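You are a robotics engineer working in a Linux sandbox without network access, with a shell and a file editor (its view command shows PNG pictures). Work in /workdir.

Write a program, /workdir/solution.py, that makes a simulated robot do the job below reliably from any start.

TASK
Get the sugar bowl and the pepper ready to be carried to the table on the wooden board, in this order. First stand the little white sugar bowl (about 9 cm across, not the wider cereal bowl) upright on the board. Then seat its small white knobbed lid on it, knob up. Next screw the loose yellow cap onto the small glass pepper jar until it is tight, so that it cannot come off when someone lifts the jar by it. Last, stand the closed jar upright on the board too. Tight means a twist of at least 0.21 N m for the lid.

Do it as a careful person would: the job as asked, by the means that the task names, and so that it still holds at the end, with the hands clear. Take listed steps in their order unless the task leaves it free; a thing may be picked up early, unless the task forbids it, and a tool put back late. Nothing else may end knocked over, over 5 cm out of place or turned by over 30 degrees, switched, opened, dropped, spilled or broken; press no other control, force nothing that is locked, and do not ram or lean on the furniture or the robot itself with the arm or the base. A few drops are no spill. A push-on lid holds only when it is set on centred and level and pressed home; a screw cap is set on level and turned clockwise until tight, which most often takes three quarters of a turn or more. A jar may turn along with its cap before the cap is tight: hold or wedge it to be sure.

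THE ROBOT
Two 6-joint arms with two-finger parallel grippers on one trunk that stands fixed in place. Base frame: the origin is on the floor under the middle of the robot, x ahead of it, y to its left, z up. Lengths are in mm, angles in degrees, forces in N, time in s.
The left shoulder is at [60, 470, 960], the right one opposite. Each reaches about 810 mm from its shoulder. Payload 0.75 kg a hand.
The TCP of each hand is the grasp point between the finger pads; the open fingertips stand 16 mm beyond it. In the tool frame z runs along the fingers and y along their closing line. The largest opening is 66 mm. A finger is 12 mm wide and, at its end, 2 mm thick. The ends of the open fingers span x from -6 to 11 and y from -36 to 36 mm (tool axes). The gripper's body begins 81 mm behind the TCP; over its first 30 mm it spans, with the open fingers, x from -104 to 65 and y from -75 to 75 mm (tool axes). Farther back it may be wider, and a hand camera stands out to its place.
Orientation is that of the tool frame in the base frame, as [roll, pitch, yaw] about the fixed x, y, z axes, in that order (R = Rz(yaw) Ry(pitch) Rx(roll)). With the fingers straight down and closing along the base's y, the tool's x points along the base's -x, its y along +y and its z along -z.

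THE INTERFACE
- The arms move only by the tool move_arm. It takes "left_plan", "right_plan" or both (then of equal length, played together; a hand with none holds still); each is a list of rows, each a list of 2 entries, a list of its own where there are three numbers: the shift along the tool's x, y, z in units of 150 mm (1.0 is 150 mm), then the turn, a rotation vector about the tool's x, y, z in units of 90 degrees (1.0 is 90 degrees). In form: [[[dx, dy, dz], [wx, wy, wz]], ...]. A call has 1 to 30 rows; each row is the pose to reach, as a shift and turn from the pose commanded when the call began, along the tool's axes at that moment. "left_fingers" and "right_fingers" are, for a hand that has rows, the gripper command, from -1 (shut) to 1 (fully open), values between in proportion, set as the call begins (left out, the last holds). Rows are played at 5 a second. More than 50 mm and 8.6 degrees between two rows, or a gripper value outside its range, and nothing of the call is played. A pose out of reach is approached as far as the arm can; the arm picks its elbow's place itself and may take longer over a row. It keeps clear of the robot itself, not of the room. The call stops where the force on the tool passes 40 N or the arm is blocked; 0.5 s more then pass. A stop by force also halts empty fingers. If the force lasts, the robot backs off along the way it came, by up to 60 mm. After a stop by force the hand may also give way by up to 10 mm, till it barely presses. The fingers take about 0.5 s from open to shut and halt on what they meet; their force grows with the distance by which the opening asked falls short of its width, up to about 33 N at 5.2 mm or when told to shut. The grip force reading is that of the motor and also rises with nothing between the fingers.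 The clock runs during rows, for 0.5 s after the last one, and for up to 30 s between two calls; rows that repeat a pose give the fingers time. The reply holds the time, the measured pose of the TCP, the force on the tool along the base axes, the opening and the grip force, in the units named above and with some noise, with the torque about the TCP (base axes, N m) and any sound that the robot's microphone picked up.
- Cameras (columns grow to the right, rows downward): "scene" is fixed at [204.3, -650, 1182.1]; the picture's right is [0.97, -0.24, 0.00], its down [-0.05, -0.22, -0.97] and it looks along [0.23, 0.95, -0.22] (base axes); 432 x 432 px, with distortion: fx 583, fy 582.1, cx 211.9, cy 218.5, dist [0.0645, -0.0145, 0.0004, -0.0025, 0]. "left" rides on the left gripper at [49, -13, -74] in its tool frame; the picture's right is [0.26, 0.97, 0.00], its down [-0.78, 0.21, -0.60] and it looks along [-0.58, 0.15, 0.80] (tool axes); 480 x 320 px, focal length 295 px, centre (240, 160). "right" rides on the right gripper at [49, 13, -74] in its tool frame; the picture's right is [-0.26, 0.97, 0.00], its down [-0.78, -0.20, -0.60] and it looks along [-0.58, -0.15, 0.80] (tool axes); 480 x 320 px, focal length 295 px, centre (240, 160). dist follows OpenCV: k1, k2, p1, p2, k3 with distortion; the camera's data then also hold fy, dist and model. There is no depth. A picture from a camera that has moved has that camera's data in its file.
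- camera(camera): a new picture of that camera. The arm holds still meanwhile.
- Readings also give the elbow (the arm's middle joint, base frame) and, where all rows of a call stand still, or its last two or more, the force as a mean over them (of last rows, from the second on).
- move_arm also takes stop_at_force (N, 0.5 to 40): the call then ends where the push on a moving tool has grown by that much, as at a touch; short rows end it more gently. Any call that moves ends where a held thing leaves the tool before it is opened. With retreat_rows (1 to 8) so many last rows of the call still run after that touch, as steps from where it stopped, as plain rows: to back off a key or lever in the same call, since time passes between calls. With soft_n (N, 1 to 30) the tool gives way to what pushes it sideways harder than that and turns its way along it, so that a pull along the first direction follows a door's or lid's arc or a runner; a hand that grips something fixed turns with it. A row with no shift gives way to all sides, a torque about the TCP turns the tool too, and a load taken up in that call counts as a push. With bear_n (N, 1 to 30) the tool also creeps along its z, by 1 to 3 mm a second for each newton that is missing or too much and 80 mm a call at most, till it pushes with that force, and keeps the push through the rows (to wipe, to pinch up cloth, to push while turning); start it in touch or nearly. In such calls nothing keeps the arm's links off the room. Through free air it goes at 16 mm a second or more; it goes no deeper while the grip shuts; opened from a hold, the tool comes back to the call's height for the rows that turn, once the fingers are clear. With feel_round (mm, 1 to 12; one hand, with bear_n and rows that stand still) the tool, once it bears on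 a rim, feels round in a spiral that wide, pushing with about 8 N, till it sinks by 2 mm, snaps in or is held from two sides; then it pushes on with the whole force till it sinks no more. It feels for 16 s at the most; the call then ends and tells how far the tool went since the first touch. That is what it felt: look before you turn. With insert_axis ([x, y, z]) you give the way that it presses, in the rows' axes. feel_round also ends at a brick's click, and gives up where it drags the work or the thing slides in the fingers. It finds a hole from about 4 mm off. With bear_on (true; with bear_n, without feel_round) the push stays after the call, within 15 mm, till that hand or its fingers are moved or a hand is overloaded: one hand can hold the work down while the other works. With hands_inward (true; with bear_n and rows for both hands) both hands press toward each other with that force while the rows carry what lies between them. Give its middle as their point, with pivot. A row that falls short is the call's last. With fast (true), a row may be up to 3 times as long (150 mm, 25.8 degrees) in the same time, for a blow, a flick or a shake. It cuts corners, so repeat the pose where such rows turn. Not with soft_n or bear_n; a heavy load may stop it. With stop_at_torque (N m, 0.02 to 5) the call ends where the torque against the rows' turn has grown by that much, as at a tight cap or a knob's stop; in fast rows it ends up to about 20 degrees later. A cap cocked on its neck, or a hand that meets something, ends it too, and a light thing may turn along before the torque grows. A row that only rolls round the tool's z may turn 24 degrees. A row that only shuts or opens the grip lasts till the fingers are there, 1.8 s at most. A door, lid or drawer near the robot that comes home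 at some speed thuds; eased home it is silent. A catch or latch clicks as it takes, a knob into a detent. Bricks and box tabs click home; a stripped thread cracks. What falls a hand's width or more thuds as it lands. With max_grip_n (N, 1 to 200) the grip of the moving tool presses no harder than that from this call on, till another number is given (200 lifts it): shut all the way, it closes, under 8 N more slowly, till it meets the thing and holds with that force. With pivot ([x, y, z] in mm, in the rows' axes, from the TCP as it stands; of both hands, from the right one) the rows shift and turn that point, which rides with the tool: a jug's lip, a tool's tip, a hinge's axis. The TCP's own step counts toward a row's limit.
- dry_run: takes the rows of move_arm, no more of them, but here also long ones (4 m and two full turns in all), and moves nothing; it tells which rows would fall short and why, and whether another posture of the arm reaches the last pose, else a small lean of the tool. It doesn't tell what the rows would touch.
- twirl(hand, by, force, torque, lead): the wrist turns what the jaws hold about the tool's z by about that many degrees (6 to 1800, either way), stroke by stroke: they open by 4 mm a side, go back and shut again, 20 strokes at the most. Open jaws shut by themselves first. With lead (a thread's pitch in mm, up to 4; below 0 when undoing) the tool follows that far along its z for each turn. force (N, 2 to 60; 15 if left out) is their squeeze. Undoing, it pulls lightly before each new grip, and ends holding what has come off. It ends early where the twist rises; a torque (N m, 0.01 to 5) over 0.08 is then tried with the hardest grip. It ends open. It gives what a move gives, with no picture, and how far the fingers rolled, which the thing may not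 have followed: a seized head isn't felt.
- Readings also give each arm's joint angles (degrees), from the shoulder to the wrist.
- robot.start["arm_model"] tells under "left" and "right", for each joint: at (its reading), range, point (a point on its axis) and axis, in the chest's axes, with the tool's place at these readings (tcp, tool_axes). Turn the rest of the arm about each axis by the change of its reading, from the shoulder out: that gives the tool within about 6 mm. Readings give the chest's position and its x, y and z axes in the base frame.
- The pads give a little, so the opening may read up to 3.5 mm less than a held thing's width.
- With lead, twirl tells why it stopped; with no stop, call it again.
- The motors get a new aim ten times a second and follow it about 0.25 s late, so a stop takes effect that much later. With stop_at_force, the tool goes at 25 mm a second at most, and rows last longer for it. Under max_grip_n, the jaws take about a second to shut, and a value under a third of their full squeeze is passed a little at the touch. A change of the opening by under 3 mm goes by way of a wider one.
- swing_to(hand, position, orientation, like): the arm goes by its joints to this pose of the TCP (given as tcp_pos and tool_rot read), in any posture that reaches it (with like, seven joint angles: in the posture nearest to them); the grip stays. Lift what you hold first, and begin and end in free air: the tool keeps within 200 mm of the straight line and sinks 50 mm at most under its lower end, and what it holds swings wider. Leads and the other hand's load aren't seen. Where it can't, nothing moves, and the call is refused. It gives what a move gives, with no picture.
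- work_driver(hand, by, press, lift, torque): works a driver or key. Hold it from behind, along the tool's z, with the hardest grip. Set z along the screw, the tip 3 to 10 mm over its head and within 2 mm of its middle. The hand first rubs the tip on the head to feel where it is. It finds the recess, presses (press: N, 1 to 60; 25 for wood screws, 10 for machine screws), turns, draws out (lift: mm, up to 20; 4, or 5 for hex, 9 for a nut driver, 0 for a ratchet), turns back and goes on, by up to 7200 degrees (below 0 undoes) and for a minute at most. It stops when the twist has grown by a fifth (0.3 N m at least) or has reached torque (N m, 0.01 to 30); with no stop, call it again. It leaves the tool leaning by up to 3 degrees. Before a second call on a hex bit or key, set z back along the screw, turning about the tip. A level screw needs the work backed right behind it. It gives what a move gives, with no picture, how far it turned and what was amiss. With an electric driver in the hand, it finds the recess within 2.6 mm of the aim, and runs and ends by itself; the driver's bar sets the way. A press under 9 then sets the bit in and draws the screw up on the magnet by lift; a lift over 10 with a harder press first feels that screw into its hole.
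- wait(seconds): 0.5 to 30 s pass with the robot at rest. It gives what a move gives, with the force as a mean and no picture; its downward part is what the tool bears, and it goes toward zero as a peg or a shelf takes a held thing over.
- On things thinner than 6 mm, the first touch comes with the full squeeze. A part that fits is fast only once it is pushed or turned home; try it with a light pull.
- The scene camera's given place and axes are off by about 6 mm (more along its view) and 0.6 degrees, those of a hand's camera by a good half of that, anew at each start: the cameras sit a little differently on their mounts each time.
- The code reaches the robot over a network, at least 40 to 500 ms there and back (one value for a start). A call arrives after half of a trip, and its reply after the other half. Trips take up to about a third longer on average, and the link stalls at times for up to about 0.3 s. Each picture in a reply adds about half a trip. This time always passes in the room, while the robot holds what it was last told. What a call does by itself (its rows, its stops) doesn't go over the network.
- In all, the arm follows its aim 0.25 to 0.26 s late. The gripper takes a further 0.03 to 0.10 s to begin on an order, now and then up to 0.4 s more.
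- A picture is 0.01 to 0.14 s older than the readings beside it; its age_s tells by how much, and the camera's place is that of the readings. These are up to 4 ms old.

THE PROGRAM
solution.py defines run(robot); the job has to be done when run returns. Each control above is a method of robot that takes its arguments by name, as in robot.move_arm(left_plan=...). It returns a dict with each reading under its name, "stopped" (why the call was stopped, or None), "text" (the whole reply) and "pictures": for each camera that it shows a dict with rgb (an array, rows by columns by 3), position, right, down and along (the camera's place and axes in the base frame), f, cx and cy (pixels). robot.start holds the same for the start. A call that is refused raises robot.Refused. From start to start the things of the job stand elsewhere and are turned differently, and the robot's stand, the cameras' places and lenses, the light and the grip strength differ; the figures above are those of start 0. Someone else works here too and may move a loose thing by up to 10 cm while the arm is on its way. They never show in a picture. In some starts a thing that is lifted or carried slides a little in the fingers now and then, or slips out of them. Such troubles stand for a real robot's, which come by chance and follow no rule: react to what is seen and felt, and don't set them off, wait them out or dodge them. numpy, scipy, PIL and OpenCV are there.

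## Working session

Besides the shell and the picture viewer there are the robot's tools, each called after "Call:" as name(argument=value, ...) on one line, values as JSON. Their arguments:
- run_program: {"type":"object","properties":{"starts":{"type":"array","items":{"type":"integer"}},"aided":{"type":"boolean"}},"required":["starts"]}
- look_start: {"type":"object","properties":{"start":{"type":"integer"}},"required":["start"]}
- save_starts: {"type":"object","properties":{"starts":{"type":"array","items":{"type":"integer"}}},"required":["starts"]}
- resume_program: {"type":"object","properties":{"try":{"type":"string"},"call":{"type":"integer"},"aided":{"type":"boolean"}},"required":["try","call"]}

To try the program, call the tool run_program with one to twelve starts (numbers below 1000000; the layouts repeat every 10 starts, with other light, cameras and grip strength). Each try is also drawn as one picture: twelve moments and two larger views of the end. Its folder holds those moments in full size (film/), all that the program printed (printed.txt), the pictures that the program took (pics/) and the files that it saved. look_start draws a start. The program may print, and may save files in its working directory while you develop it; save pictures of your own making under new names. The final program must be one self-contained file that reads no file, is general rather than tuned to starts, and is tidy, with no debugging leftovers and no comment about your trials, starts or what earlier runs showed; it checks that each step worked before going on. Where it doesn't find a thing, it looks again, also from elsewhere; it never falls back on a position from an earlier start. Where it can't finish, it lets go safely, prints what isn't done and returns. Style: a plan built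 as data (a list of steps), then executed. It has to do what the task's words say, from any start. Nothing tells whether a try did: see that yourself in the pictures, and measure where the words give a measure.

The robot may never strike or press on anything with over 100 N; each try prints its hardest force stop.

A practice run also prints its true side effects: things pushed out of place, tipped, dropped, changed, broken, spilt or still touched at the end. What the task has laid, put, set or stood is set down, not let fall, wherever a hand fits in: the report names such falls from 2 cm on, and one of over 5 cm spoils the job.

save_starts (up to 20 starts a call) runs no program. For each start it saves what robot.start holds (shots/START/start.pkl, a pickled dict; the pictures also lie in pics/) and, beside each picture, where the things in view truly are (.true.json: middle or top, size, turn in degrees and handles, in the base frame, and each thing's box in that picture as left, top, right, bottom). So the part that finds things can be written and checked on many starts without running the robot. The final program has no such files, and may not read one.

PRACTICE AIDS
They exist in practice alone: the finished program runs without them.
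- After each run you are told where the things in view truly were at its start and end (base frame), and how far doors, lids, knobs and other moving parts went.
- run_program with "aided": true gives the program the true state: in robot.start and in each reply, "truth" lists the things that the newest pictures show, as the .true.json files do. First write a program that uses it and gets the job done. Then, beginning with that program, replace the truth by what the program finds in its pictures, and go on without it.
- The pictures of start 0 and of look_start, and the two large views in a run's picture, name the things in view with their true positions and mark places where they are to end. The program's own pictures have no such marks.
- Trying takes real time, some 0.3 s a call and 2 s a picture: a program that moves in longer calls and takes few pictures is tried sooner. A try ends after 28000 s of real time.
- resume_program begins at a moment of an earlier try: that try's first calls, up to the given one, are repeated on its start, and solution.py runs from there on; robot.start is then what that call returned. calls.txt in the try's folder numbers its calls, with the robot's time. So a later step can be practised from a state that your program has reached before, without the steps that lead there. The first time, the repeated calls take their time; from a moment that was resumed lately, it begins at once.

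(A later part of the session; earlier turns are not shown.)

```bash
cd /workdir && ls && ls runs | tail -20 && cat parts/10_head.py parts/20_arm.py
```

```text
dev
parts
parts_old
pics
runs
shots
solution.py
start0
013_start6
014_start1
015_start4
015_start7
015_start8
015_start9
016_start4
017_start20
017_start21
017_start22
017_start23
017_start25
017_start26
018_start21
019_start31
019_start34
019_start37
019_start38
019_start39
019_start42
"""Put the sugar bowl, its lid and the closed pepper jar on the wooden board.

The hand cameras are first calibrated on the counter's speckle, which gives the true pose of each hand.
The things are then found by fitting their outlines in several pictures, and PLAN is carried out step by step.
Lengths are in mm and angles in degrees, in the base frame.
"""
from dataclasses import dataclass, replace
from functools import cached_property
from itertools import cycle, islice, product

import cv2
import numpy as np
from scipy.ndimage import gaussian_filter1d
from scipy.optimize import least_squares
from scipy.spatial.transform import Rotation

UP = np.array([0.0, 0.0, 1.0])


class Trouble(Exception):
    """Something didn't go as planned."""


# ---------------------------------------------------------------- geometry

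def turn(vector):
    return Rotation.from_rotvec(vector, degrees=True).as_matrix()


def turn_vector(matrix):
    return Rotation.from_matrix(matrix).as_rotvec(degrees=True)


def tool_axes(heading, tilt=0.0, roll=0.0):
    """Fingers down, swung out by `tilt` toward `heading`, then rolled about themselves."""
    return Rotation.from_euler("ZYZ", [heading, 180 - tilt, roll], degrees=True).as_matrix()


def direction(heading):
    return np.array([np.cos(np.radians(heading)), np.sin(np.radians(heading)), 0.0])


def lean(axis):
    """The angle between an axis and the vertical."""
    return np.degrees(np.arccos(np.clip(axis[2], -1, 1)))


def span(a, b):
    """The level distance between two points."""
    return np.linalg.norm(np.asarray(a)[..., :2] - np.asarray(b)[..., :2], axis=-1)


def at_height(point, z):
    return np.array([point[0], point[1], z], float)


# ---------------------------------------------------------------- arms

JOINTS = [0, 1, 3, 4, 5, 6]
SLACK = np.array([0.1, 0.5, 0.3, 0.08, 0.2, 0.15])     # how far each joint trails its command
LEAST_ELBOW = 48                                       # a straighter arm reads its own friction as a push
FULL_OPENING = 66.0
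HAND_LENGTH = 200.0                                    # from the wrist to the TCP


class Arm:
    """One arm: its kinematics, its calibration and its moves, all in true poses."""

    def __init__(self, robot, name):
        self.robot, self.name = robot, name
        start = robot.start
        model, chest = start["arm_model"][name], np.array(start["chest position"])
        axes = np.array(model["axis"])[JOINTS]
        self.axes = axes / np.linalg.norm(axes, axis=1, keepdims=True)
        self.points = np.array(model["point"])[JOINTS] + chest
        self.home = np.array(model["at"])[JOINTS]
        self.limits = np.array(model["range"])[JOINTS]
        self.home_tcp = np.array(model["tcp"]) + chest
        self.home_axes = Rotation.from_matrix(np.array(model["tool_axes"]).T).as_matrix()
        self.shoulder = self.points[1]
        self.side = np.sign(self.shoulder[1])
        self.errors = np.zeros(12)      # six joint offsets, then the shift and turn of the camera on its mount
        self.trail = np.zeros(6)        # commanded minus measured joint angles
        self.read(start)
        tcp, tool = self.forward(self.joints)[:2]
        picture = start["pictures"][name]
        camera = Rotation.from_matrix(np.array([picture[k] for k in ("right", "down", "along")]).T).as_matrix()
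        self.mount = tool.T @ (picture["position"] - tcp), tool.T @ camera

    def forward(self, joints):
        """The TCP, the tool's axes and the Jacobian at these joint angles."""
        rotation, shift, axes, points = np.eye(3), np.zeros(3), [], []
        for step, axis, point in zip(turn(self.axes * (joints - self.home)[:, None]), self.axes, self.points):
            axes.append(rotation @ axis)
            points.append(rotation @ point + shift)
            shift = shift + rotation @ (point - step @ point)
            rotation = rotation @ step
        tcp = rotation @ self.home_tcp + shift
        jacobian = np.vstack([np.radians(np.cross(axes, tcp - np.array(points))).T, np.transpose(axes)])
        return tcp, rotation @ self.home_axes, jacobian

    def inverse(self, tcp, tool, seed):
        """The joint angles near `seed` for a pose, and what is left of the pose's error."""
        joints = np.array(seed, float)
        for _ in range(40):
            here, axes, jacobian = self.forward(joints)
            miss = np.r_[tcp - here, turn_vector(tool @ axes.T)]
            if np.abs(miss).max() < 0.01:
                break
            step = np.linalg.solve(jacobian.T @ jacobian + 0.003 * np.eye(6), jacobian.T @ miss)
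            joints += step * min(1.0, 20 / np.abs(step).max())
        return joints, np.abs(miss).max()

    def posture(self, tcp, tool):
        """Motor angles that put the tool truly at this pose with joints to spare, or None."""
        waist = -self.side * self.heading(tcp)
        for wrist in (70, -40):
            joints, miss = self.inverse(tcp, tool, [waist, 20, 80, 0, wrist, 0])
            joints[5] = (joints[5] + 180) % 360 - 180
            inside = np.all((joints > self.limits[:, 0] + 5) & (joints < self.limits[:, 1] - 5))
            if miss < 0.1 and inside and joints[2] >= LEAST_ELBOW and abs(joints[3]) < 80:
                return joints - self.errors[:6]
        return None

    def heading(self, point):
        return np.degrees(np.arctan2(point[1] - self.shoulder[1], point[0] - self.shoulder[0]))

    def facing(self, point, tilt=0.0, roll=0.0):
        """Tool axes at `point` that lie in the arm's own plane."""
        return tool_axes(self.heading(point), tilt, roll)

    def read(self, reply):
        tool = Rotation.from_euler("xyz", reply[self.name + "_tool_rot"], degrees=True).as_matrix()
        seed = np.array(reply[self.name + "_joint angles"])[JOINTS]
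        self.joints = self.inverse(np.array(reply[self.name + "_tcp_pos"]), tool, seed)[0]
        self.width = reply[self.name + "_width"]
        self.force = np.array(reply[self.name + "_wrist_force"])
        self.twist = reply[self.name + "_ft_torque"] @ tool[:, 2]

    def pose(self, joints=None):
        """The true TCP and tool axes at these motor angles (by default the present ones)."""
        return self.forward((self.joints if joints is None else joints) + self.errors[:6])[:2]

    def camera_pose(self, joints, errors):
        tcp, tool = self.forward(joints + errors[:6])[:2]
        return tcp + tool @ (self.mount[0] + errors[6:9]), tool @ turn(errors[9:]) @ self.mount[1]

    def call(self, control, **arguments):
        reply = getattr(self.robot, control)(**arguments)
        self.read(reply)
        return reply

    def slack(self, joints):
        """The least and the most by which a command may lead each joint; the shoulder's grows with its lever."""
        tcp, tool = self.forward(joints)[:2]
        least = -SLACK
        least[1] = 0.2 - 0.004 * max(span(tcp - HAND_LENGTH * tool[:, 2], self.shoulder), 200)
        return least, SLACK

    def play(self, path, rest=1, **options):
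        """Pass through a list of motor angles, with each joint's slack taken up in the way that it goes."""
        origin, axes = self.forward(self.joints + self.trail)[:2]
        before, trail, rows = self.joints, self.trail, []
        for joints in path:
            least, most = self.slack(joints)
            going = np.abs(joints - before) > 0.05
            trail = np.where(going, np.where(joints > before, most, least), np.clip(trail, least, most))
            before = np.where(going, joints, before)
            tcp, tool = self.forward(before + trail)[:2]
            rows.append([list(axes.T @ (tcp - origin) / 150), list(turn_vector(axes.T @ tool) / 90)])
        rows += rows[-1:] * min(rest, 30 - len(rows))
        start = self.joints
        reply = self.call("move_arm", **{self.name + "_plan": rows}, **options)
        self.trail = np.clip(before + trail - self.joints, least, most)
        if going[1] and abs(self.joints[1] - start[1]) > 0.1:
            self.trail[1] = trail[1]
        if reply["stopped"]:
            self.trail = np.zeros(6)
        return reply

    def follow(self, path, **options):
        """Play a path of any length; a stop on the way is trouble."""
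        for first in range(0, len(path), 28):
            stopped = self.play(path[first:first + 28], **options)["stopped"]
            if stopped:
                raise Trouble(f"the {self.name} hand was {stopped}")

    def line(self, tcp, tool, step):
        """Motor angles along the straight way to a true pose, easing in and out."""
        origin, axes = self.pose()
        swing = turn_vector(tool @ axes.T)
        count = int(np.ceil(1.3 * max(np.linalg.norm(tcp - origin) / step, np.linalg.norm(swing) / 5, 0.1)))
        joints, path = self.joints + self.errors[:6], []
        for share in ease(count):
            joints, miss = self.inverse(origin + share * (tcp - origin), turn(share * swing) @ axes, joints)
            if miss > 1:
                raise Trouble(f"the way of the {self.name} hand leads out of its reach")
            path.append(joints - self.errors[:6])
        return path

    def through(self, poses, step):
        """Motor angles along a way through some true poses, at an even pace."""
        poses = [self.pose()] + poses
        corners, joints = [], self.joints + self.errors[:6]
        for tcp, tool in poses:
            joints, miss = self.inverse(tcp, tool, joints)
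            if miss > 1:
                raise Trouble(f"the way of the {self.name} hand leads out of its reach")
            corners.append(joints - self.errors[:6])
        rows = np.cumsum([0] + [max(np.linalg.norm(b[0] - a[0]) / step, np.linalg.norm(turn_vector(b[1] @ a[1].T)) / 4)
                                for a, b in zip(poses, poses[1:])])
        stations = rows[-1] * ease(int(1.3 * rows[-1]) + 1)
        return list(np.transpose([np.interp(stations, rows, angles) for angles in np.transpose(corners)]))

    def go(self, tcp, tool=None, step=25, within=None):
        """Move straight to a true pose; with `within`, correct until the TCP is that near."""
        tool = self.pose()[1] if tool is None else tool
        self.follow(self.line(tcp, tool, step))
        for _ in range(8 if within else 0):
            here, axes = self.pose()
            if max(span(here, tcp), abs(here[2] - tcp[2]), np.linalg.norm(turn_vector(tool @ axes.T)) / 2) <= within:
                break
            self.follow(self.line(tcp, tool, step))

    def lift(self, height, step=25):
        self.go(self.pose()[0] + height * UP, step=step, within=2.5)

    def sink(self, depth):
        """Go down a little by the shoulder alone, so that the joints' friction can't lead the tool aside."""
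        angle = -depth / self.forward(self.joints)[2][2, 1]
        self.follow([self.joints + [0, share * angle, 0, 0, 0, 0] for share in ease(int(depth / 2.5) + 1)])

    def roll(self, angle, **options):
        """Turn the wrist alone; a positive angle is clockwise as the hand sees it."""
        shares = np.linspace(0, 1, int(abs(angle) / 7) + 2)[1:]
        return self.play([self.joints + [0, 0, 0, 0, 0, share * angle] for share in shares], **options)

    def swing(self, tcp, tool):
        """Go by the joints to a true pose, through free air."""
        goal = self.posture(tcp, tool)
        if goal is None:
            raise Trouble(f"the {self.name} hand can't reach {np.round(tcp)}")
        if min(goal[4], self.joints[4]) < 12 and max(goal[4], self.joints[4]) > -12:
            place, axes = self.forward(goal)[:2]        # rows could flip the wrist where it passes straight
            reply = self.call("swing_to", hand=self.name, position=list(place), like=list(np.insert(goal, 2, 0)),
                              orientation=list(Rotation.from_matrix(axes).as_euler("xyz", degrees=True)))
            self.trail = np.clip(self.trail + goal - self.joints, *self.slack(goal))
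            if reply["stopped"]:
                raise Trouble(f"the {self.name} hand was {reply['stopped']}")
            return
        poses = [self.pose(self.joints + share * (goal - self.joints)) for share in np.linspace(0, 1, 6)]
        pace = max(max(np.linalg.norm(b[0] - a[0]) / 30, np.linalg.norm(turn_vector(b[1] @ a[1].T)) / 7)
                   for a, b in zip(poses, poses[1:]))
        self.follow([self.joints + share * (goal - self.joints) for share in ease(int(np.ceil(1.3 * 5 * pace)) + 1)])

    def fingers(self, opening, force=200):
        """Set the opening (0 grips, with at most `force`) and give the opening reached."""
        options = {self.name + "_fingers": 2 * opening / FULL_OPENING - 1, "max_grip_n": force}
        self.call("move_arm", **{self.name + "_plan": [[[0, 0, 0], [0, 0, 0]]] * 5}, **options)
        return self.width


def ease(count):
    """Shares of a way for `count` rows; no row goes over 1.3 times as far as the mean one."""
    share = np.arange(1, count + 1) / count
    return share - 0.29 * np.sin(2 * np.pi * share) / (2 * np.pi)
```

```bash
cd /workdir && cat parts/30_views.py parts/40_things.py
```

```text
# ---------------------------------------------------------------- pictures and calibration

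COUNTER_GUESS = 850.0
MAP_ORIGIN, MAP_SIZE = np.array([200, -480]), (520, 1080)      # the counter from above, 1 mm a pixel
PATCH = 11
FINGER = np.array([(x, y, z) for xs, ys, z in (((-3, 8), (0, 2), 17), ((-26, 21), (6, 27), -45)) for x in xs for y in ys])
FINGER_BASE = np.array([(x, y, z) for x in (-20, 23) for y in (4, 28) for z in (-37, -66)])
ERROR_SPREAD = np.r_[np.tile([0.8, 0.2, 0.2, 2, 2, 3, 3.5, 3.5, 3.5, 0.35, 0.35, 0.35], 2), 3]


class View:
    """A picture of a hand's camera with the camera's true pose."""

    def __init__(self, arm, picture):
        self.arm, self.joints, self.opening, self.rgb = arm, arm.joints, arm.width, picture["rgb"]
        self.lens = np.array([[picture["f"], 0, picture["cx"] - 0.5], [0, picture["f"], picture["cy"] - 0.5], [0, 0, 1]])
        self.place(arm.errors)
        colour = self.rgb.astype(np.float32)
        self.grey = np.log(colour.mean(2) + 10)
        soft = cv2.blur(colour, (7, 7))
        pale = (soft.mean(2) > 60) & (soft.min(2) > 0.73 * soft.max(2))
        self.pale = cv2.erode(pale.astype(np.uint8), np.ones((5, 5), np.uint8))

    def place(self, errors):
        self.position, self.axes = self.arm.camera_pose(self.joints, errors)

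    def project(self, points):
        local = (points - self.position) @ self.axes @ self.lens.T
        return local[..., :2] / np.maximum(local[..., 2:], 1.0)

    def onto(self, pixels, z):
        """Where the rays of these pixels meet the level plane at height z."""
        rays = np.c_[pixels, np.ones(len(pixels))] @ np.linalg.inv(self.lens).T @ self.axes.T
        return self.position + rays * (z - self.position[2]) / rays[:, 2:]

    @cached_property
    def clear(self):
        """Where the hand's own fingers don't hide the room."""
        tcp, tool = self.arm.pose(self.joints)
        fingers = np.zeros(self.grey.shape, np.uint8)
        for side, part in product((-1, 1), (FINGER, FINGER_BASE)):
            corners = tcp + (part + [0, self.opening / 2, 0]) * [1, side, 1] @ tool.T
            cv2.fillConvexPoly(fingers, cv2.convexHull(self.project(corners).astype(np.int32)), 1)
        return (cv2.dilate(fingers, np.ones((9, 9), np.uint8)) == 0).astype(np.float32)

    @cached_property
    def colour(self):
        """The picture with the counter's grey made 1."""
        counter = self.rgb[(self.pale > 0) & (self.clear > 0)]
        return cv2.GaussianBlur(self.rgb / np.float32(np.median(counter, 0) if len(counter) > 500 else 150), (0, 0), 0.7)

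    @cached_property
    def cues(self):
        """How much each pixel looks like each material, from 0 to 1."""
        red, green, blue = self.colour.transpose(2, 0, 1)
        light, warm = self.colour.mean(2), (red - blue) / (red + 0.05)
        spots = cv2.morphologyEx(cv2.GaussianBlur(self.grey, (0, 0), 0.6), cv2.MORPH_BLACKHAT, np.ones((5, 5), np.uint8))
        spots = cv2.medianBlur(cv2.blur(spots, (5, 5)), 5)
        spots = spots / np.median(np.r_[spots[(self.pale > 0) & (self.clear > 0)], 0.02])
        yellow = ramp((green - blue) / (red + 0.05), 0.42, 0.55) * ramp(warm, 0.55, 0.7) * ramp(light, 0.2, 0.35)
        neutral = ramp(np.abs(warm), 0.2, 0.12) * ramp(light, 0.35, 0.6)
        return {"yellow": yellow, "stone": neutral * ramp(spots, 0.4, 0.7), "china": neutral * ramp(spots, 0.75, 0.35),
                "wood": ramp(warm, 0.22, 0.34) * ramp(light, 0.35, 0.5) * ramp(green / (red + 0.05), 0.4, 0.5) * (1 - yellow),
                "pepper": np.maximum(ramp(light, 0.65, 0.4), ramp(spots, 2.5, 5))}

    def from_above(self, image, z, reach=2.2):
        """An image of this view laid onto the map at height z, and where it is known."""
        corner = np.r_[MAP_ORIGIN, z] - self.position
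        warp = self.lens @ self.axes.T @ np.c_[np.eye(3)[:, :2], corner]
        x, y = np.ogrid[:MAP_SIZE[0], :MAP_SIZE[1]]
        near = np.hypot(x + corner[0], y + corner[1]) < -reach * corner[2]
        ahead = warp[2, 0] * x + warp[2, 1] * y + warp[2, 2] > 30
        flags = cv2.INTER_LINEAR | cv2.WARP_INVERSE_MAP
        inside = cv2.warpPerspective(np.ones(image.shape[:2], np.float32), warp, MAP_SIZE, flags=flags) > 0.99
        return cv2.warpPerspective(image, warp, MAP_SIZE, flags=flags), inside & (near & ahead).T

    def speckle(self, z):
        """The counter's speckle from above, and where whole patches of it show."""
        blur = max(0.3, 0.5 * self.lens[0, 0] / (self.position[2] - z))
        layers, known = self.from_above(np.dstack([cv2.GaussianBlur(self.grey, (0, 0), blur), self.pale]), z)
        mask = (known & (layers[..., 1] > 0.99)).astype(np.float32)
        fine = cv2.GaussianBlur(layers[..., 0], (0, 0), 0.8)
        coarse = cv2.GaussianBlur(fine * mask, (0, 0), 4) / (cv2.GaussianBlur(mask, (0, 0), 4) + 1e-6)
        return (fine - coarse) * mask, cv2.erode(mask, np.ones((2 * PATCH + 1,) * 2, np.uint8), borderValue=0) > 0


def ramp(value, none, full):
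    return np.clip((value - none) / (full - none), 0, 1)


def peak_offset(before, peak, after):
    return (before - after) / (2 * (before + after - 2 * peak) - 1e-9)


def match_speckle(first, second, radius):
    """Pairs of map points that show the same speckle in two views from above, or None."""
    both, edge = first[1] & second[1], PATCH + radius + 1
    both[:edge] = both[-edge:] = both[:, :edge] = both[:, -edge:] = False
    step = int(max(7, np.sqrt(both.sum() / 70)))
    pairs = []
    for y, x in np.argwhere(both[::step, ::step]) * step:
        patch, field = (image[y - r:y + r + 1, x - r:x + r + 1]
                        for image, r in ((first[0], PATCH), (second[0], PATCH + radius)))
        likeness = cv2.matchTemplate(field, patch, cv2.TM_CCOEFF_NORMED)
        _, best, _, (i, j) = cv2.minMaxLoc(likeness)
        if best > 0.55 and 0 < min(i, j) and max(i, j) < 2 * radius:
            pairs.append([[x, y], [x + i - radius + peak_offset(*likeness[j, i - 1:i + 2]),
                                   y + j - radius + peak_offset(*likeness[j - 1:j + 2, i])]])
    if len(pairs) < 12:
        return None
    pairs = np.array(pairs, float)
    agree = cv2.findHomography(pairs[:, 0], pairs[:, 1], cv2.RANSAC, 1.5 if radius > 5 else 0.7)[1]
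    return pairs[agree.ravel() > 0] + MAP_ORIGIN if agree is not None and agree.sum() >= 12 else None


def calibrate(arms, views, counter):
    """Fit the arms' errors and the counter's height so that all views agree on the speckle.

    Gives the height and the typical disagreement in pixels."""
    def apply(values):
        for arm, errors in zip(arms, values[:24].reshape(2, 12)):
            arm.errors = errors.copy()
        for view in views:
            view.place(view.arm.errors)
        return COUNTER_GUESS + values[24]

    def disagreement(values):
        z = apply(values)
        return [(b.project(a.onto(in_a, z)) - in_b).ravel() for a, b, in_a, in_b in matches]

    def cost(values):
        misses = np.concatenate(disagreement(values))
        weight = np.sqrt(6 * len(views) / len(misses)) / 0.3       # a view's points share its reading's noise
        return np.r_[weight * misses / np.sqrt(1 + np.abs(misses) / 0.7), values / ERROR_SPREAD]

    values = np.r_[arms[0].errors, arms[1].errors, counter - COUNTER_GUESS]
    for radius in (36, 12, 3):
        z = apply(values)
        speckles, matches = [view.speckle(z) for view in views], []
        for i, j in zip(*np.triu_indices(len(views), 1)):
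            pairs = match_speckle(speckles[i], speckles[j], radius)
            if pairs is not None:
                points = np.dstack([pairs, np.full(pairs.shape[:2], z)])
                matches.append((views[i], views[j], views[i].project(points[:, 0]), views[j].project(points[:, 1])))
        if not all(any(view.arm is arm for pair in matches for view in pair[:2]) for arm in arms):
            return counter, np.inf
        values = least_squares(cost, values, x_scale=ERROR_SPREAD, max_nfev=12).x
    return apply(values), np.median(np.abs(np.concatenate(disagreement(values))))


# ---------------------------------------------------------------- finding things

class Shape:
    """A round thing, from the (radius, height) corners of its section and the material of some discs in it.

    It counts as seen where the share `least_match` of its outline shows."""

    def __init__(self, name, corners, material, discs, least_match):
        self.name, self.material, self.discs, self.least_match = name, material, discs, least_match
        corners = np.array(corners, float)
        self.radius, self.height = corners.max(0)
        along = np.r_[0, np.cumsum(np.linalg.norm(np.diff(corners, axis=0), axis=1))]
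        r, z = (gaussian_filter1d(np.interp(np.arange(0, along[-1], 0.5), along, c), 1, mode="nearest") for c in corners.T)
        slope = np.arctan2(-np.gradient(r), np.gradient(z))[:, None]
        angle = np.radians(np.arange(0, 361, 3))
        ring = np.stack([np.cos(angle), np.sin(angle), 0 * angle], -1)
        self.points = r[:, None, None] * ring + z[:, None, None] * UP
        self.normals = np.cos(slope)[..., None] * ring + np.sin(slope)[..., None] * UP
        self.solid = cv2.fillPoly(np.zeros((440, 440), np.uint8), [np.round(4 * np.c_[r, z + 1]).astype(np.int32)], 1)

    def outline(self, eye):
        """The points and normals of the edges that show from `eye`, all in the shape's own axes."""
        surface = np.concatenate([self.points, self.normals], -1)
        facing = np.sum(self.normals * (eye - self.points), -1)
        found = []
        for a, b in ((np.s_[:-1], np.s_[1:]), (np.s_[:, :-1], np.s_[:, 1:])):
            turns = facing[a] * facing[b] < 0
            share = (facing[a][turns] / (facing[a][turns] - facing[b][turns]))[:, None]
            found.append(surface[a][turns] * (1 - share) + surface[b][turns] * share)
        found = np.vstack(found)
        found = found[np.unique(np.round(found[:, :3] / 2.5), axis=0, return_index=True)[1]]
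        points, normals = found[:, :3], found[:, 3:]
        rays = (eye - points) / np.linalg.norm(eye - points, axis=1, keepdims=True)
        way = (points + 0.5 * normals)[:, None] + rays[:, None] * np.arange(1, 100, 1.5)[:, None]
        cells = np.clip(np.round(4 * np.array([way[..., 2] + 1, span(way, [0, 0])])).astype(int), 0, 439)
        shows = ~self.solid[cells[0], cells[1]].any(1)
        return points[shows], normals[shows]


BOWL = Shape("sugar bowl", [(0, 0), (27, 0), (29, 4), (36, 12), (42, 22), (44.5, 33), (43.5, 42), (40.5, 51), (37.6, 57),
                            (38.5, 60), (39, 62.5), (38, 64.3), (36.5, 65), (35, 64.3), (34, 62.5), (33.5, 58), (36.5, 50),
                            (40.5, 33), (38, 23), (25, 7), (0, 6)], "china", [(44.5, 36), (39, 62.5), (34, 62.5)], 0.35)
LID = Shape("sugar bowl's lid", [(0, 0), (32, 0), (32, 7), (38.5, 7), (39.2, 8.5), (38.5, 10), (26, 14.5), (9, 18), (5.3, 21),
                                 (5.3, 25), (8.5, 28), (9.7, 31.5), (8.3, 34.5), (5, 35.7), (0, 36)],
            "china", [(39.2, 8.5), (9.7, 31.5)], 0.55)
JAR = Shape("pepper jar", [(0, 0), (21.5, 0), (21.5, 70), (20, 75), (17, 79), (17, 100), (0, 100)],
            "pepper", [(21.5, 68), (17, 90), (16, 99)], 0.28)
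CAP = Shape("yellow cap", [(0, 0), (19.3, 0), (19.3, 17), (18.3, 18), (0, 18)], "yellow", [(19.3, 17), (19.3, 3)], 0.42)
CLOSED_JAR = Shape("closed pepper jar", [(0, 0), (21.5, 0), (21.5, 70), (20, 75), (17, 79), (17, 85.5), (19.3, 85.5),
                                         (19.3, 102.5), (18.3, 103.5), (0, 103.5)], "pepper", [(21.5, 68)], 0.28)
CEREAL_BOWL = Shape("cereal bowl", [(0, 0), (35, 0), (58, 22), (70, 45), (75, 67), (73, 68), (71, 66), (66, 45), (54, 24), (32, 6), (0, 5)],
                    "china", [(75, 67), (71, 67)], 0.33)


@dataclass
class Pose:
    """Where a round thing is: the middle of its foot, its axis, and the share of its outline that was seen there."""
    foot: np.ndarray
    axis: np.ndarray
    match: float = 0.0

    def at(self, height):
        return self.foot + height * self.axis

    def axes(self):
        across = np.cross(self.axis, [1.0, 0, 0])
        across /= np.linalg.norm(across)
        return np.c_[np.cross(across, self.axis), across, self.axis]


def edge_evidence(view, shape, pose, pivot, reach):
    """For each point of the outline: how edge-like the picture is across it, every half pixel up to `reach`
    on both sides, and how far the point moves across for a shift or a tilt of the shape."""
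    axes = pose.axes()
    points, normals = shape.outline((view.position - pose.foot) @ axes)
    points, normals = pose.foot + points @ axes.T, normals @ axes.T
    if not len(points):
        return np.zeros((0, 4 * reach + 1)), np.zeros((0, 5))
    pixels = view.project(points)
    along = view.project(points + 0.1 * np.cross(normals, points - view.position) / 100) - pixels
    along /= np.linalg.norm(along, axis=1, keepdims=True) + 1e-9
    across = along @ [[0, 1], [-1, 0]]
    moves = list(np.eye(3)) + [np.radians(np.cross(axis, points - pivot)) for axis in np.eye(3)[:2]]
    rates = np.transpose([np.sum((view.project(points + move) - pixels) * across, 1) for move in moves])
    grid = (pixels[:, None, None] + across[:, None, None] * np.arange(-reach - 1, reach + 1.1, 0.5)[:, None, None]
            + along[:, None, None] * np.arange(-3.0, 4, 1.5)[:, None]).astype(np.float32)
    layers = np.dstack([np.log(view.colour + 0.1), view.clear])
    strips = cv2.remap(layers, grid.reshape(len(grid), -1, 2), None, cv2.INTER_LINEAR).reshape(*grid.shape[:3], 4).mean(2)
    known = np.minimum(strips[:, 4:, 3], strips[:, :-4, 3]) > 0.99
    step = np.linalg.norm(strips[:, 4:, :3] - strips[:, :-4, :3], axis=-1)
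    strength = step / (step + 0.2)
    usual = np.sum(strength * known, 1, keepdims=True) / np.maximum(known.sum(1, keepdims=True), 1)
    keep = known[:, 2 * reach] & ((points - view.position) @ view.axes[:, 2] > 20)
    return ((strength - usual) * known)[keep], rates[keep]


def fit(shape, views, pose, spread, pivot=0.0):
    """The pose near `pose` whose outline lies best on the views' edges.

    `spread` tells how far it may be off: along x, y, z and tilted about x and y, round its axis' point at `pivot`."""
    spread, random, moved = np.array(spread, float), np.random.default_rng(0), np.zeros(5)
    for reach, scale in ((24, 1.0), (8, 0.3), (8, 0.1)):
        centre = pose.at(pivot)
        evidence, rates = (np.vstack(part) for part in zip(*(edge_evidence(v, shape, pose, centre, reach) for v in views)))
        if len(rates) < 25:
            return Pose(pose.foot, pose.axis)
        rows, best, width = np.arange(len(rates)), np.zeros(5), scale * spread
        for blur in np.geomspace(6 * scale + 0.5, 0.5, 6):
            smooth = gaussian_filter1d(evidence, blur, axis=1)
            smooth[:, [0, -1]] = 0
            trials = best + width * random.normal(size=(400, 5))
            cells = np.clip(np.round(2 * (trials @ rates.T + reach)).astype(int), 0, 4 * reach)
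            score = smooth[rows, cells].sum(1) - 0.3 * np.sum(((moved + trials) / (spread + 1e-9)) ** 2, 1)
            elite = trials[np.argsort(score)[-16:]]
            best, width = elite.mean(0), np.maximum(elite.std(0), 0.4 * width)
        moved += best
        axis = turn([*best[3:], 0]) @ pose.axis
        pose = Pose(centre + best[:3] - pivot * axis, axis)
    peaks = evidence.argmax(1) / 2 - reach - rates @ best
    return Pose(pose.foot, pose.axis, np.sum((np.abs(peaks) < 1.5) & (evidence.max(1) > 0.08)) / max(len(peaks), 80))


def shows_jar(view, pose):
    """Whether a view from the side has dark pepper at the jar's place, and a glinting neck or the cap over it."""
    near = np.degrees(np.arctan2(*(view.position - pose.foot)[1::-1]))
    front = np.array([direction(near + angle) for angle in range(-50, 51, 5)])
    detail = cv2.blur(np.abs(cv2.GaussianBlur(view.grey, (0, 0), 0.8) - cv2.GaussianBlur(view.grey, (0, 0), 2.5)), (5, 5))
    bands = ((21, range(57, 67), view.colour.mean(2) < 0.57),
             (16, range(80, 99, 2), (detail > 0.02) | (view.cues["yellow"] > 0.5)))
    for radius, heights, looks_right in bands:
        pixels = view.project(np.array([pose.at(height) + radius * front for height in heights]))
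        note('  band', cv2.remap(looks_right * view.clear, pixels.astype(np.float32), None, cv2.INTER_LINEAR).mean())
        if cv2.remap(looks_right * view.clear, pixels.astype(np.float32), None, cv2.INTER_LINEAR).mean() < 0.42:
            return False
    return True


def summed_map(views, z, layers_of):
    """The sum over the views of some layers on the map at height z; the last layer counts the views."""
    total = 0
    for view in views:
        layers, known = view.from_above(np.dstack([view.cues[layers_of], np.log(view.colour[..., 2] + 0.1), view.clear]).astype(np.float32), z)
        known = cv2.erode((known & (layers[..., 2] > 0.99)).astype(np.float32), np.ones((5, 5), np.uint8))
        gx, gy = (cv2.Sobel(cv2.GaussianBlur(layers[..., 1], (0, 0), 0.8), -1, *order, scale=1 / 8) for order in ((1, 0), (0, 1)))
        size = gx * gx + gy * gy + 0.03 ** 2
        total += np.dstack([layers[..., 0], (gx * gx - gy * gy) / size, 2 * gx * gy / size, known]) * known[..., None]
    return total


def likely_places(shape, views, level, area, count=2):
    """The places in an area at which the views best show the shape's circles, filled with its material."""
    y, x = np.mgrid[-80:81, -80:81].astype(np.float32)
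    distance, angle, filled, edged = np.hypot(x, y), np.arctan2(y, x), 0, 0
    for radius, height in shape.discs:
        material, even, odd, seen = summed_map(views, level + height, shape.material).transpose(2, 0, 1)
        disc, ring = (distance < radius).astype(np.float32), np.exp(-(distance - radius) ** 2 / 3)
        mean = lambda layer, kernel, size: cv2.filter2D(layer, -1, kernel) / (cv2.filter2D(seen, -1, size) + 0.5 * size.sum())
        filled += mean(material, disc, disc)
        edged += mean(even, ring * np.cos(2 * angle), ring) + mean(odd, ring * np.sin(2 * angle), ring)
    score, places = filled * edged * area, []
    for _ in range(count):
        place = cv2.minMaxLoc(score)[3]
        places.append(np.r_[place + MAP_ORIGIN, level])
        cv2.circle(score, place, 12, 0, -1)
    return places


def extent(views, material, z):
    """The part of the map covered by the largest level surface of a material at height z."""
    cue, _, _, seen = summed_map(views, z, material).transpose(2, 0, 1)
    mask = (cv2.blur(cue, (9, 9)) > 0.6 * cv2.blur(seen, (9, 9)) + 0.1).astype(np.uint8)
    mask = cv2.morphologyEx(mask, cv2.MORPH_OPEN, np.ones((25, 25), np.uint8))
    outlines = cv2.findContours(mask, cv2.RETR_EXTERNAL, cv2.CHAIN_APPROX_SIMPLE)[0]
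    surface = np.zeros_like(mask)
    if outlines:
        cv2.fillConvexPoly(surface, cv2.convexHull(max(outlines, key=cv2.contourArea)), 1)
    return surface > 0
```

```bash
cd /workdir && cat parts/50_handling.py
```

```text
# ---------------------------------------------------------------- handling

BOARD_THICKNESS = 22
WORKING_DEPTH = 270     # from the counter's front edge; other things stand behind that
MARGIN = 16             # what hands and loads keep sideways from other things
MAP = np.dstack(np.meshgrid(*(MAP_ORIGIN[i] + np.arange(MAP_SIZE[i]) for i in range(2))))


def box(xs, ys, zs):
    edges = (np.linspace(*ends, int(np.ptp(ends) / 15) + 2) for ends in (xs, ys, zs))
    return np.stack(np.meshgrid(*edges), -1).reshape(-1, 3)


BODY = np.vstack([box((35, 65), (-35, 35), (-95, -62)), box((-25, 35), (-75, 75), (-110, -81)),
                  box((-110, -25), (-25, 25), (-120, -94)), box((-35, 35), (-40, 40), (-230, -125))])


def hand_points(opening):
    """Points all over the hand, in the tool's axes."""
    finger = np.vstack([FINGER[:4] + share * (FINGER[4:] - FINGER[:4]) for share in np.linspace(0, 1.6, 9)])
    return np.vstack([BODY] + [(finger + [0, opening / 2, 0]) * [1, side, 1] for side in (-1, 1)])


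OPEN_HAND = hand_points(FULL_OPENING)


@dataclass(frozen=True)
class Grip:
    """A way to pinch and carry a thing."""
    height: float       # of the pinch over the thing's foot
    offsets: tuple      # of the pinch from the thing's axis, along the closing line
    pad: tuple          # the place of the pinch in the tool's axes
    tilts: tuple        # of the hand, the best first
    swivels: tuple      # of the hand out of the arm's plane, the best first
    opening: float      # on the way in and out
    widths: tuple       # between which the fingers halt on it
    clearance: float    # under it on the way
    pace: float         # on the way, in mm a row


SOME_SWIVELS = (0, 15, -15, 30, -30, 45, -45)
ALL_SWIVELS = SOME_SWIVELS + (60, -60, 90, -90, 120, -120)
RIM_GRIP = Grip(58, (-36.3, 36.3), (2.5, 0, 7), (15, 25, 35, 45, 52), SOME_SWIVELS, 30, (1, 12), 22, 10)
KNOB_GRIP = Grip(31.5, (0,), (2.5, 0, 7), (10, 20, 30, 40, 50, 60), SOME_SWIVELS, 44, (13, 21), 10, 10)
JAR_GRIP = Grip(62, (0,), (2.5, 0, 5), (85, 75, 65, 55), SOME_SWIVELS, 66, (37, 45), 6, 4)
CAP_GRIP = Grip(11, (0,), (0, 0, 10), (0, 15, 30, 45), ALL_SWIVELS, 60, (33, 41), 10, 8)
GRIPS = {BOWL: RIM_GRIP, LID: KNOB_GRIP, JAR: JAR_GRIP, CLOSED_JAR: JAR_GRIP, CAP: CAP_GRIP}


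def look_up(layer, points):
    """A map's values under some points."""
    cells = np.clip(np.round(points[..., :2] - MAP_ORIGIN), 0, np.array(MAP_SIZE) - 1).astype(int)
    return layer[cells[..., 1], cells[..., 0]]


def headroom(terrain, points):
    """How far the points could sink before one of them touches the terrain."""
    return np.min(points[..., 2] - look_up(terrain, points), axis=-1)


def inset(area):
    """How far each point of the map lies inside an area."""
    return cv2.distanceTransform(area.astype(np.uint8), cv2.DIST_L2, 5)


class Counter:
    """What is known of the counter: its height and front edge, the board's area on the map and the pose of each thing."""

    def __init__(self):
        self.level, self.front, self.board, self.poses, self.hands = COUNTER_GUESS, None, None, {}, []
        self.doubts = []        # the places at which a hand didn't see what it came for

    def working_area(self):
        return (MAP[..., 0] > self.front) & (MAP[..., 0] < self.front + WORKING_DEPTH) | self.board

    def surface(self, point):
        return self.level + BOARD_THICKNESS * float(look_up(self.board, point))

    def ceiling(self):
        """A height well over all the things."""
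        return max([self.level + 140] + [pose.foot[2] + shape.height + 32 for shape, pose in self.poses.items()])

    def heights(self, *ignored):
        """The height of the board and of the things at each point of the map."""
        heights = (self.level + BOARD_THICKNESS * self.board).astype(np.float32)
        for shape, pose in self.poses.items():
            if shape not in ignored:
                under = span(MAP, pose.foot) < shape.radius
                heights[under] = np.maximum(heights[under], pose.foot[2] + shape.height)
        return heights

    def terrain(self, hand, *ignored):
        """The height that a hand has to keep over each point of the map."""
        heights = self.heights(*ignored)
        for other in self.hands:
            if other is not hand and other.held:
                tcp, tool = other.pose()
                points = tcp + hand_points(other.width) @ tool.T
                cells = np.clip(np.round(points[:, :2] - MAP_ORIGIN), 0, np.array(MAP_SIZE) - 1).astype(int)
                np.maximum.at(heights, (cells[:, 1], cells[:, 0]), points[:, 2])
        return cv2.dilate(heights, cv2.getStructuringElement(cv2.MORPH_ELLIPSE, (2 * MARGIN + 1,) * 2))

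    def spots(self, shape, on_board, cost):
        """The places at which a thing has room to stand, those of least `cost` first."""
        level = self.level + BOARD_THICKNESS * on_board
        room = inset(self.working_area() & (np.abs(self.heights(shape) - level) < 1))
        places = MAP[::15, ::15][room[::15, ::15] > shape.radius + 30]
        return [at_height(place, level) for place in places[np.argsort(cost(places))]]


class Hand(Arm):
    """An arm that looks at, takes, carries and sets down the things on the counter."""

    def __init__(self, robot, name, counter):
        super().__init__(robot, name)
        self.counter = counter
        self.held = self.pinched = self.hold = None     # the shape in the fingers, the pinch, its pose in the tool's axes
        counter.hands.append(self)

    # -------- moving the empty hand

    def free_height(self, tool):
        """The TCP's height at which the whole hand is over everything."""
        return self.counter.ceiling() - (OPEN_HAND @ tool[2]).min()

    def above(self, tcp, tool, extra=0):
        """The point raised over everything, and drawn toward the shoulder as far as the arm needs it."""
        tcp, back = at_height(tcp, max(tcp[2], self.free_height(tool) + extra)), -direction(self.heading(tcp))
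        return next((tcp + d * back for d in range(0, 150, 10) if self.posture(tcp + d * back, tool) is not None), tcp)

    def rise(self, extra=0):
        tcp, tool = self.pose()
        if tcp[2] < self.free_height(tool) + extra - 8:
            self.go(self.above(tcp, tool, extra), step=30)

    def travel(self, tcp, tool):
        """Go over everything to a pose; the more the hand tilts on the way, the lower its fingers swing."""
        extra = 70 * (abs(lean(-tool[:, 2]) - lean(-self.pose()[1][:, 2])) / 90) ** 2
        self.rise(extra)
        high = self.above(tcp, tool, extra)
        self.swing(high, tool)
        if np.linalg.norm(high - tcp) > 5:
            self.go(tcp, tool)

    def park(self):
        tcp = np.array([280, 400 * self.side, self.counter.level + 250])
        if np.linalg.norm(self.pose()[0] - tcp) > 25:
            self.travel(tcp, self.facing(tcp))

    # -------- looking

    def look(self):
        return View(self, self.robot.camera(camera=self.name)["pictures"][self.name])

    def look_around(self, point, rolls=(-50, 50, 0)):
        """Views of a point through the open fingers, from several sides."""
        views = []
        for roll in rolls:
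            for tilt in (0, 15, 30, 45, 60):
                tool = self.facing(point, tilt, roll)
                sight = tool @ self.mount[0]
                tcp = point + sight * max((self.free_height(tool) - point[2]) / max(sight[2], 1), 0.3)
                if span(tcp, point) < 250 and self.posture(tcp, tool) is not None:
                    self.travel(tcp, tool)
                    views.append(self.look())
                    break
        if not views:
            raise Trouble(f"the {self.name} hand can't look at {np.round(point)}")
        return views

    # -------- taking

    def pinch(self, grip, point, tilt, swivel, offset):
        tool = tool_axes(self.heading(point) + swivel, tilt)
        return point + tool @ ([0, offset, 0] - np.array(grip.pad)), tool

    def pinches(self, grip, point, terrain):
        """The (tilt, swivel, offset) with which the hand can come in to a point and lift from it, the best first."""
        choices = sorted((i + j + k / 2, tilt, swivel, offset) for i, tilt in enumerate(grip.tilts)
                         for j, swivel in enumerate(grip.swivels) for k, offset in enumerate(grip.offsets))
        way_in = np.vstack([hand_points(grip.opening) - [0, 0, back] for back in (0, 30, 60)])
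        for _, *choice in choices:
            tcp, tool = self.pinch(grip, point, *choice)
            if headroom(terrain, tcp + way_in @ tool.T) > 1 and self.posture(tcp + 30 * UP, tool) is not None:
                yield choice

    def way(self, shape, grip, goals):
        """The first of the goals to which this hand can move a thing, the pinch for it and the swivel there; or None."""
        terrain = self.counter.terrain(self, shape)
        firsts = [self.pinched] if self.held else list(self.pinches(grip, self.counter.poses[shape].at(grip.height), terrain))
        for goal in islice(goals, 25 if firsts else 0):
            for first, last in product(firsts, self.pinches(grip, goal + grip.height * UP, terrain)):
                if first[::2] == last[::2]:
                    return goal, first, last[1]
        return None

    def confirm(self, shape, pose):
        """The pose of a thing in front of the fingers, which must still be at its place."""
        view = self.look()
        if GRIPS[shape] is JAR_GRIP:        # its glass shows too faintly from the side for a fit
            seen = pose if shows_jar(view, pose) else None
        else:
            seen = fit(shape, [view], pose, [3, 3, 2, 0, 0])
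            note('  confirm', seen.match)
            seen = seen if seen.match > shape.least_match else None
        found_again = any(span(pose.foot, place) < 5 for place in self.counter.doubts)
        if seen is None and not found_again:
            self.counter.doubts.append(pose.foot)
            raise Trouble(f"the {shape.name} isn't where it was")
        return seen or pose

    def take(self, shape, grip, pinch):
        """Look at a thing from close by, then pinch it."""
        pose = self.counter.poses[shape]
        tcp, tool = self.pinch(grip, pose.at(grip.height), *pinch)
        self.travel(tcp - 60 * tool[:, 2], tool)
        for back, opening in ((60, FULL_OPENING), (28, grip.opening)):
            self.go(tcp - back * tool[:, 2], tool, within=3)
            if abs(self.width - opening) > 3:
                self.fingers(opening)
            seen = self.confirm(shape, pose)
            note('take', shape.name, pinch, 'shift', seen.foot - pose.foot, 'match', round(seen.match, 2)); self.robot.compare(shape, seen)
        tcp += seen.foot - pose.foot
        self.go(tcp, tool, step=8, within=1.5)
        note('  at grasp', self.pose()[0] - tcp)
        self.hold_at(seen)
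        self.held, self.pinched = shape, pinch
        self.fingers(0)
        note('  width', self.width, 'moved by grip', self.pose()[0] - tcp)
        if not grip.widths[0] < self.width < grip.widths[1]:
            self.let_go()
            raise Trouble(f"the {self.name} hand missed the {shape.name}")

    # -------- carrying

    def hold_at(self, pose):
        tcp, tool = self.pose()
        self.hold = Pose((pose.foot - tcp) @ tool, pose.axis @ tool)

    def load(self):
        """The pose of the held thing."""
        tcp, tool = self.pose()
        return Pose(tcp + tool @ self.hold.foot, tool @ self.hold.axis)

    def check_load(self):
        """See how the held thing lies in the fingers now."""
        if GRIPS[self.held] is JAR_GRIP:
            return
        before = self.load()
        pose = fit(self.held, [self.look()], before, [3, 3, 3, 5, 5], GRIPS[self.held].height)
        note('  in hand', self.held.name, 'shift', pose.foot - before.foot, 'axis', pose.axis * 57.3, 'match', round(pose.match, 2), 'width', self.width); self.robot.compare(self.held, pose)
        if pose.match > 0.3:
            self.hold_at(pose)

    def swivel(self):
        """How far the hand is turned out of the arm's plane."""
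        tool = self.pose()[1]
        return (np.degrees(np.arctan2(-tool[0, 1], tool[1, 1])) - self.heading(self.load().foot) + 180) % 360 - 180

    def holding_at(self, foot, swivel):
        """The pose of the hand in which the held thing stands upright at `foot`."""
        tool = self.pose()[1]
        axis = tool @ self.hold.axis
        righting = np.cross(axis, UP)
        tool = turn(lean(axis) * righting / (np.linalg.norm(righting) + 1e-9)) @ tool
        heading = np.degrees(np.arctan2(-tool[0, 1], tool[1, 1]))
        tool = turn((self.heading(foot) + swivel - heading) * UP) @ tool
        return foot - tool @ self.hold.foot, tool

    def carry(self, goal, swivel):
        """Bring the held thing to just over `goal`, by the way on which it stays lowest."""
        shape, grip, start, first = self.held, GRIPS[self.held], self.load().foot, self.swivel()
        terrain, room = self.counter.terrain(self, shape), inset(self.counter.working_area())
        body = shape.points[::8, ::6].reshape(-1, 3) @ self.hold.axes().T
        points = np.vstack([hand_points(self.width), self.hold.foot + body])
        across, ways = np.cross(goal - start, UP) / (span(start, goal) + 1e-9), []
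        for bend in range(-100, 101, 20):
            shares = np.linspace(0, 1, int((span(start, goal) + abs(bend)) / 10) + 2)
            feet = np.array([at_height(start + s * (goal - start) + np.sin(np.pi * s) * bend * across, self.counter.level)
                             for s in shares])
            poses = [self.holding_at(foot, first + s * (swivel - first)) for foot, s in zip(feet, shares)]
            lifts = np.array([grip.clearance - headroom(terrain, tcp + points @ tool.T) for tcp, tool in poses])
            lifts = np.max(lifts - 1.5 * span(feet[:, None], feet), axis=1)
            astray = np.maximum(shape.radius + 15 - look_up(room, feet), 0)
            ways.append((lifts.max() + abs(bend) / 3 + astray.max(),
                         [(tcp + lift * UP, tool) for (tcp, tool), lift in zip(poses, lifts)]))
        note('  carry cost', [round(w[0]) for w in ways], len(poses))
        ways.sort(key=lambda way: way[0])
        poses = next((way for _, way in ways if all(self.posture(*pose) is not None for pose in way[1:-1:3])), ways[0][1])
        self.go(*poses[0], step=grip.pace, within=2.5)
        self.follow(self.through(poses[1:], grip.pace))

    def set_down(self, foot):
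        """Lower the held thing onto what is under `foot`."""
        self.go(*self.holding_at(foot + 6 * UP, self.swivel()), step=GRIPS[self.held].pace, within=1)
        note('  over', self.load().foot - foot, self.force)
        self.sink(9)
        note('  down', self.load().foot - foot, self.force)
        self.counter.poses[self.held] = Pose(at_height(self.load().foot, foot[2]), UP)

    def put_back(self):
        """Set what the hand holds down where it was taken from."""
        if self.held and GRIPS[self.held].widths[0] < self.width < GRIPS[self.held].widths[1]:
            foot = self.counter.poses[self.held].foot
            if np.linalg.norm(self.load().foot - foot) > 7:
                self.carry(foot, self.swivel())
                self.set_down(foot)

    def let_go(self):
        """Open the fingers and draw them back."""
        if self.held:
            self.fingers(GRIPS[self.held].opening)
            self.held = None
            tcp, tool = self.pose()
            self.go(tcp - 60 * tool[:, 2] + 5 * UP, tool, step=12)
        if self.width < FULL_OPENING - 3:
            self.fingers(FULL_OPENING)
```

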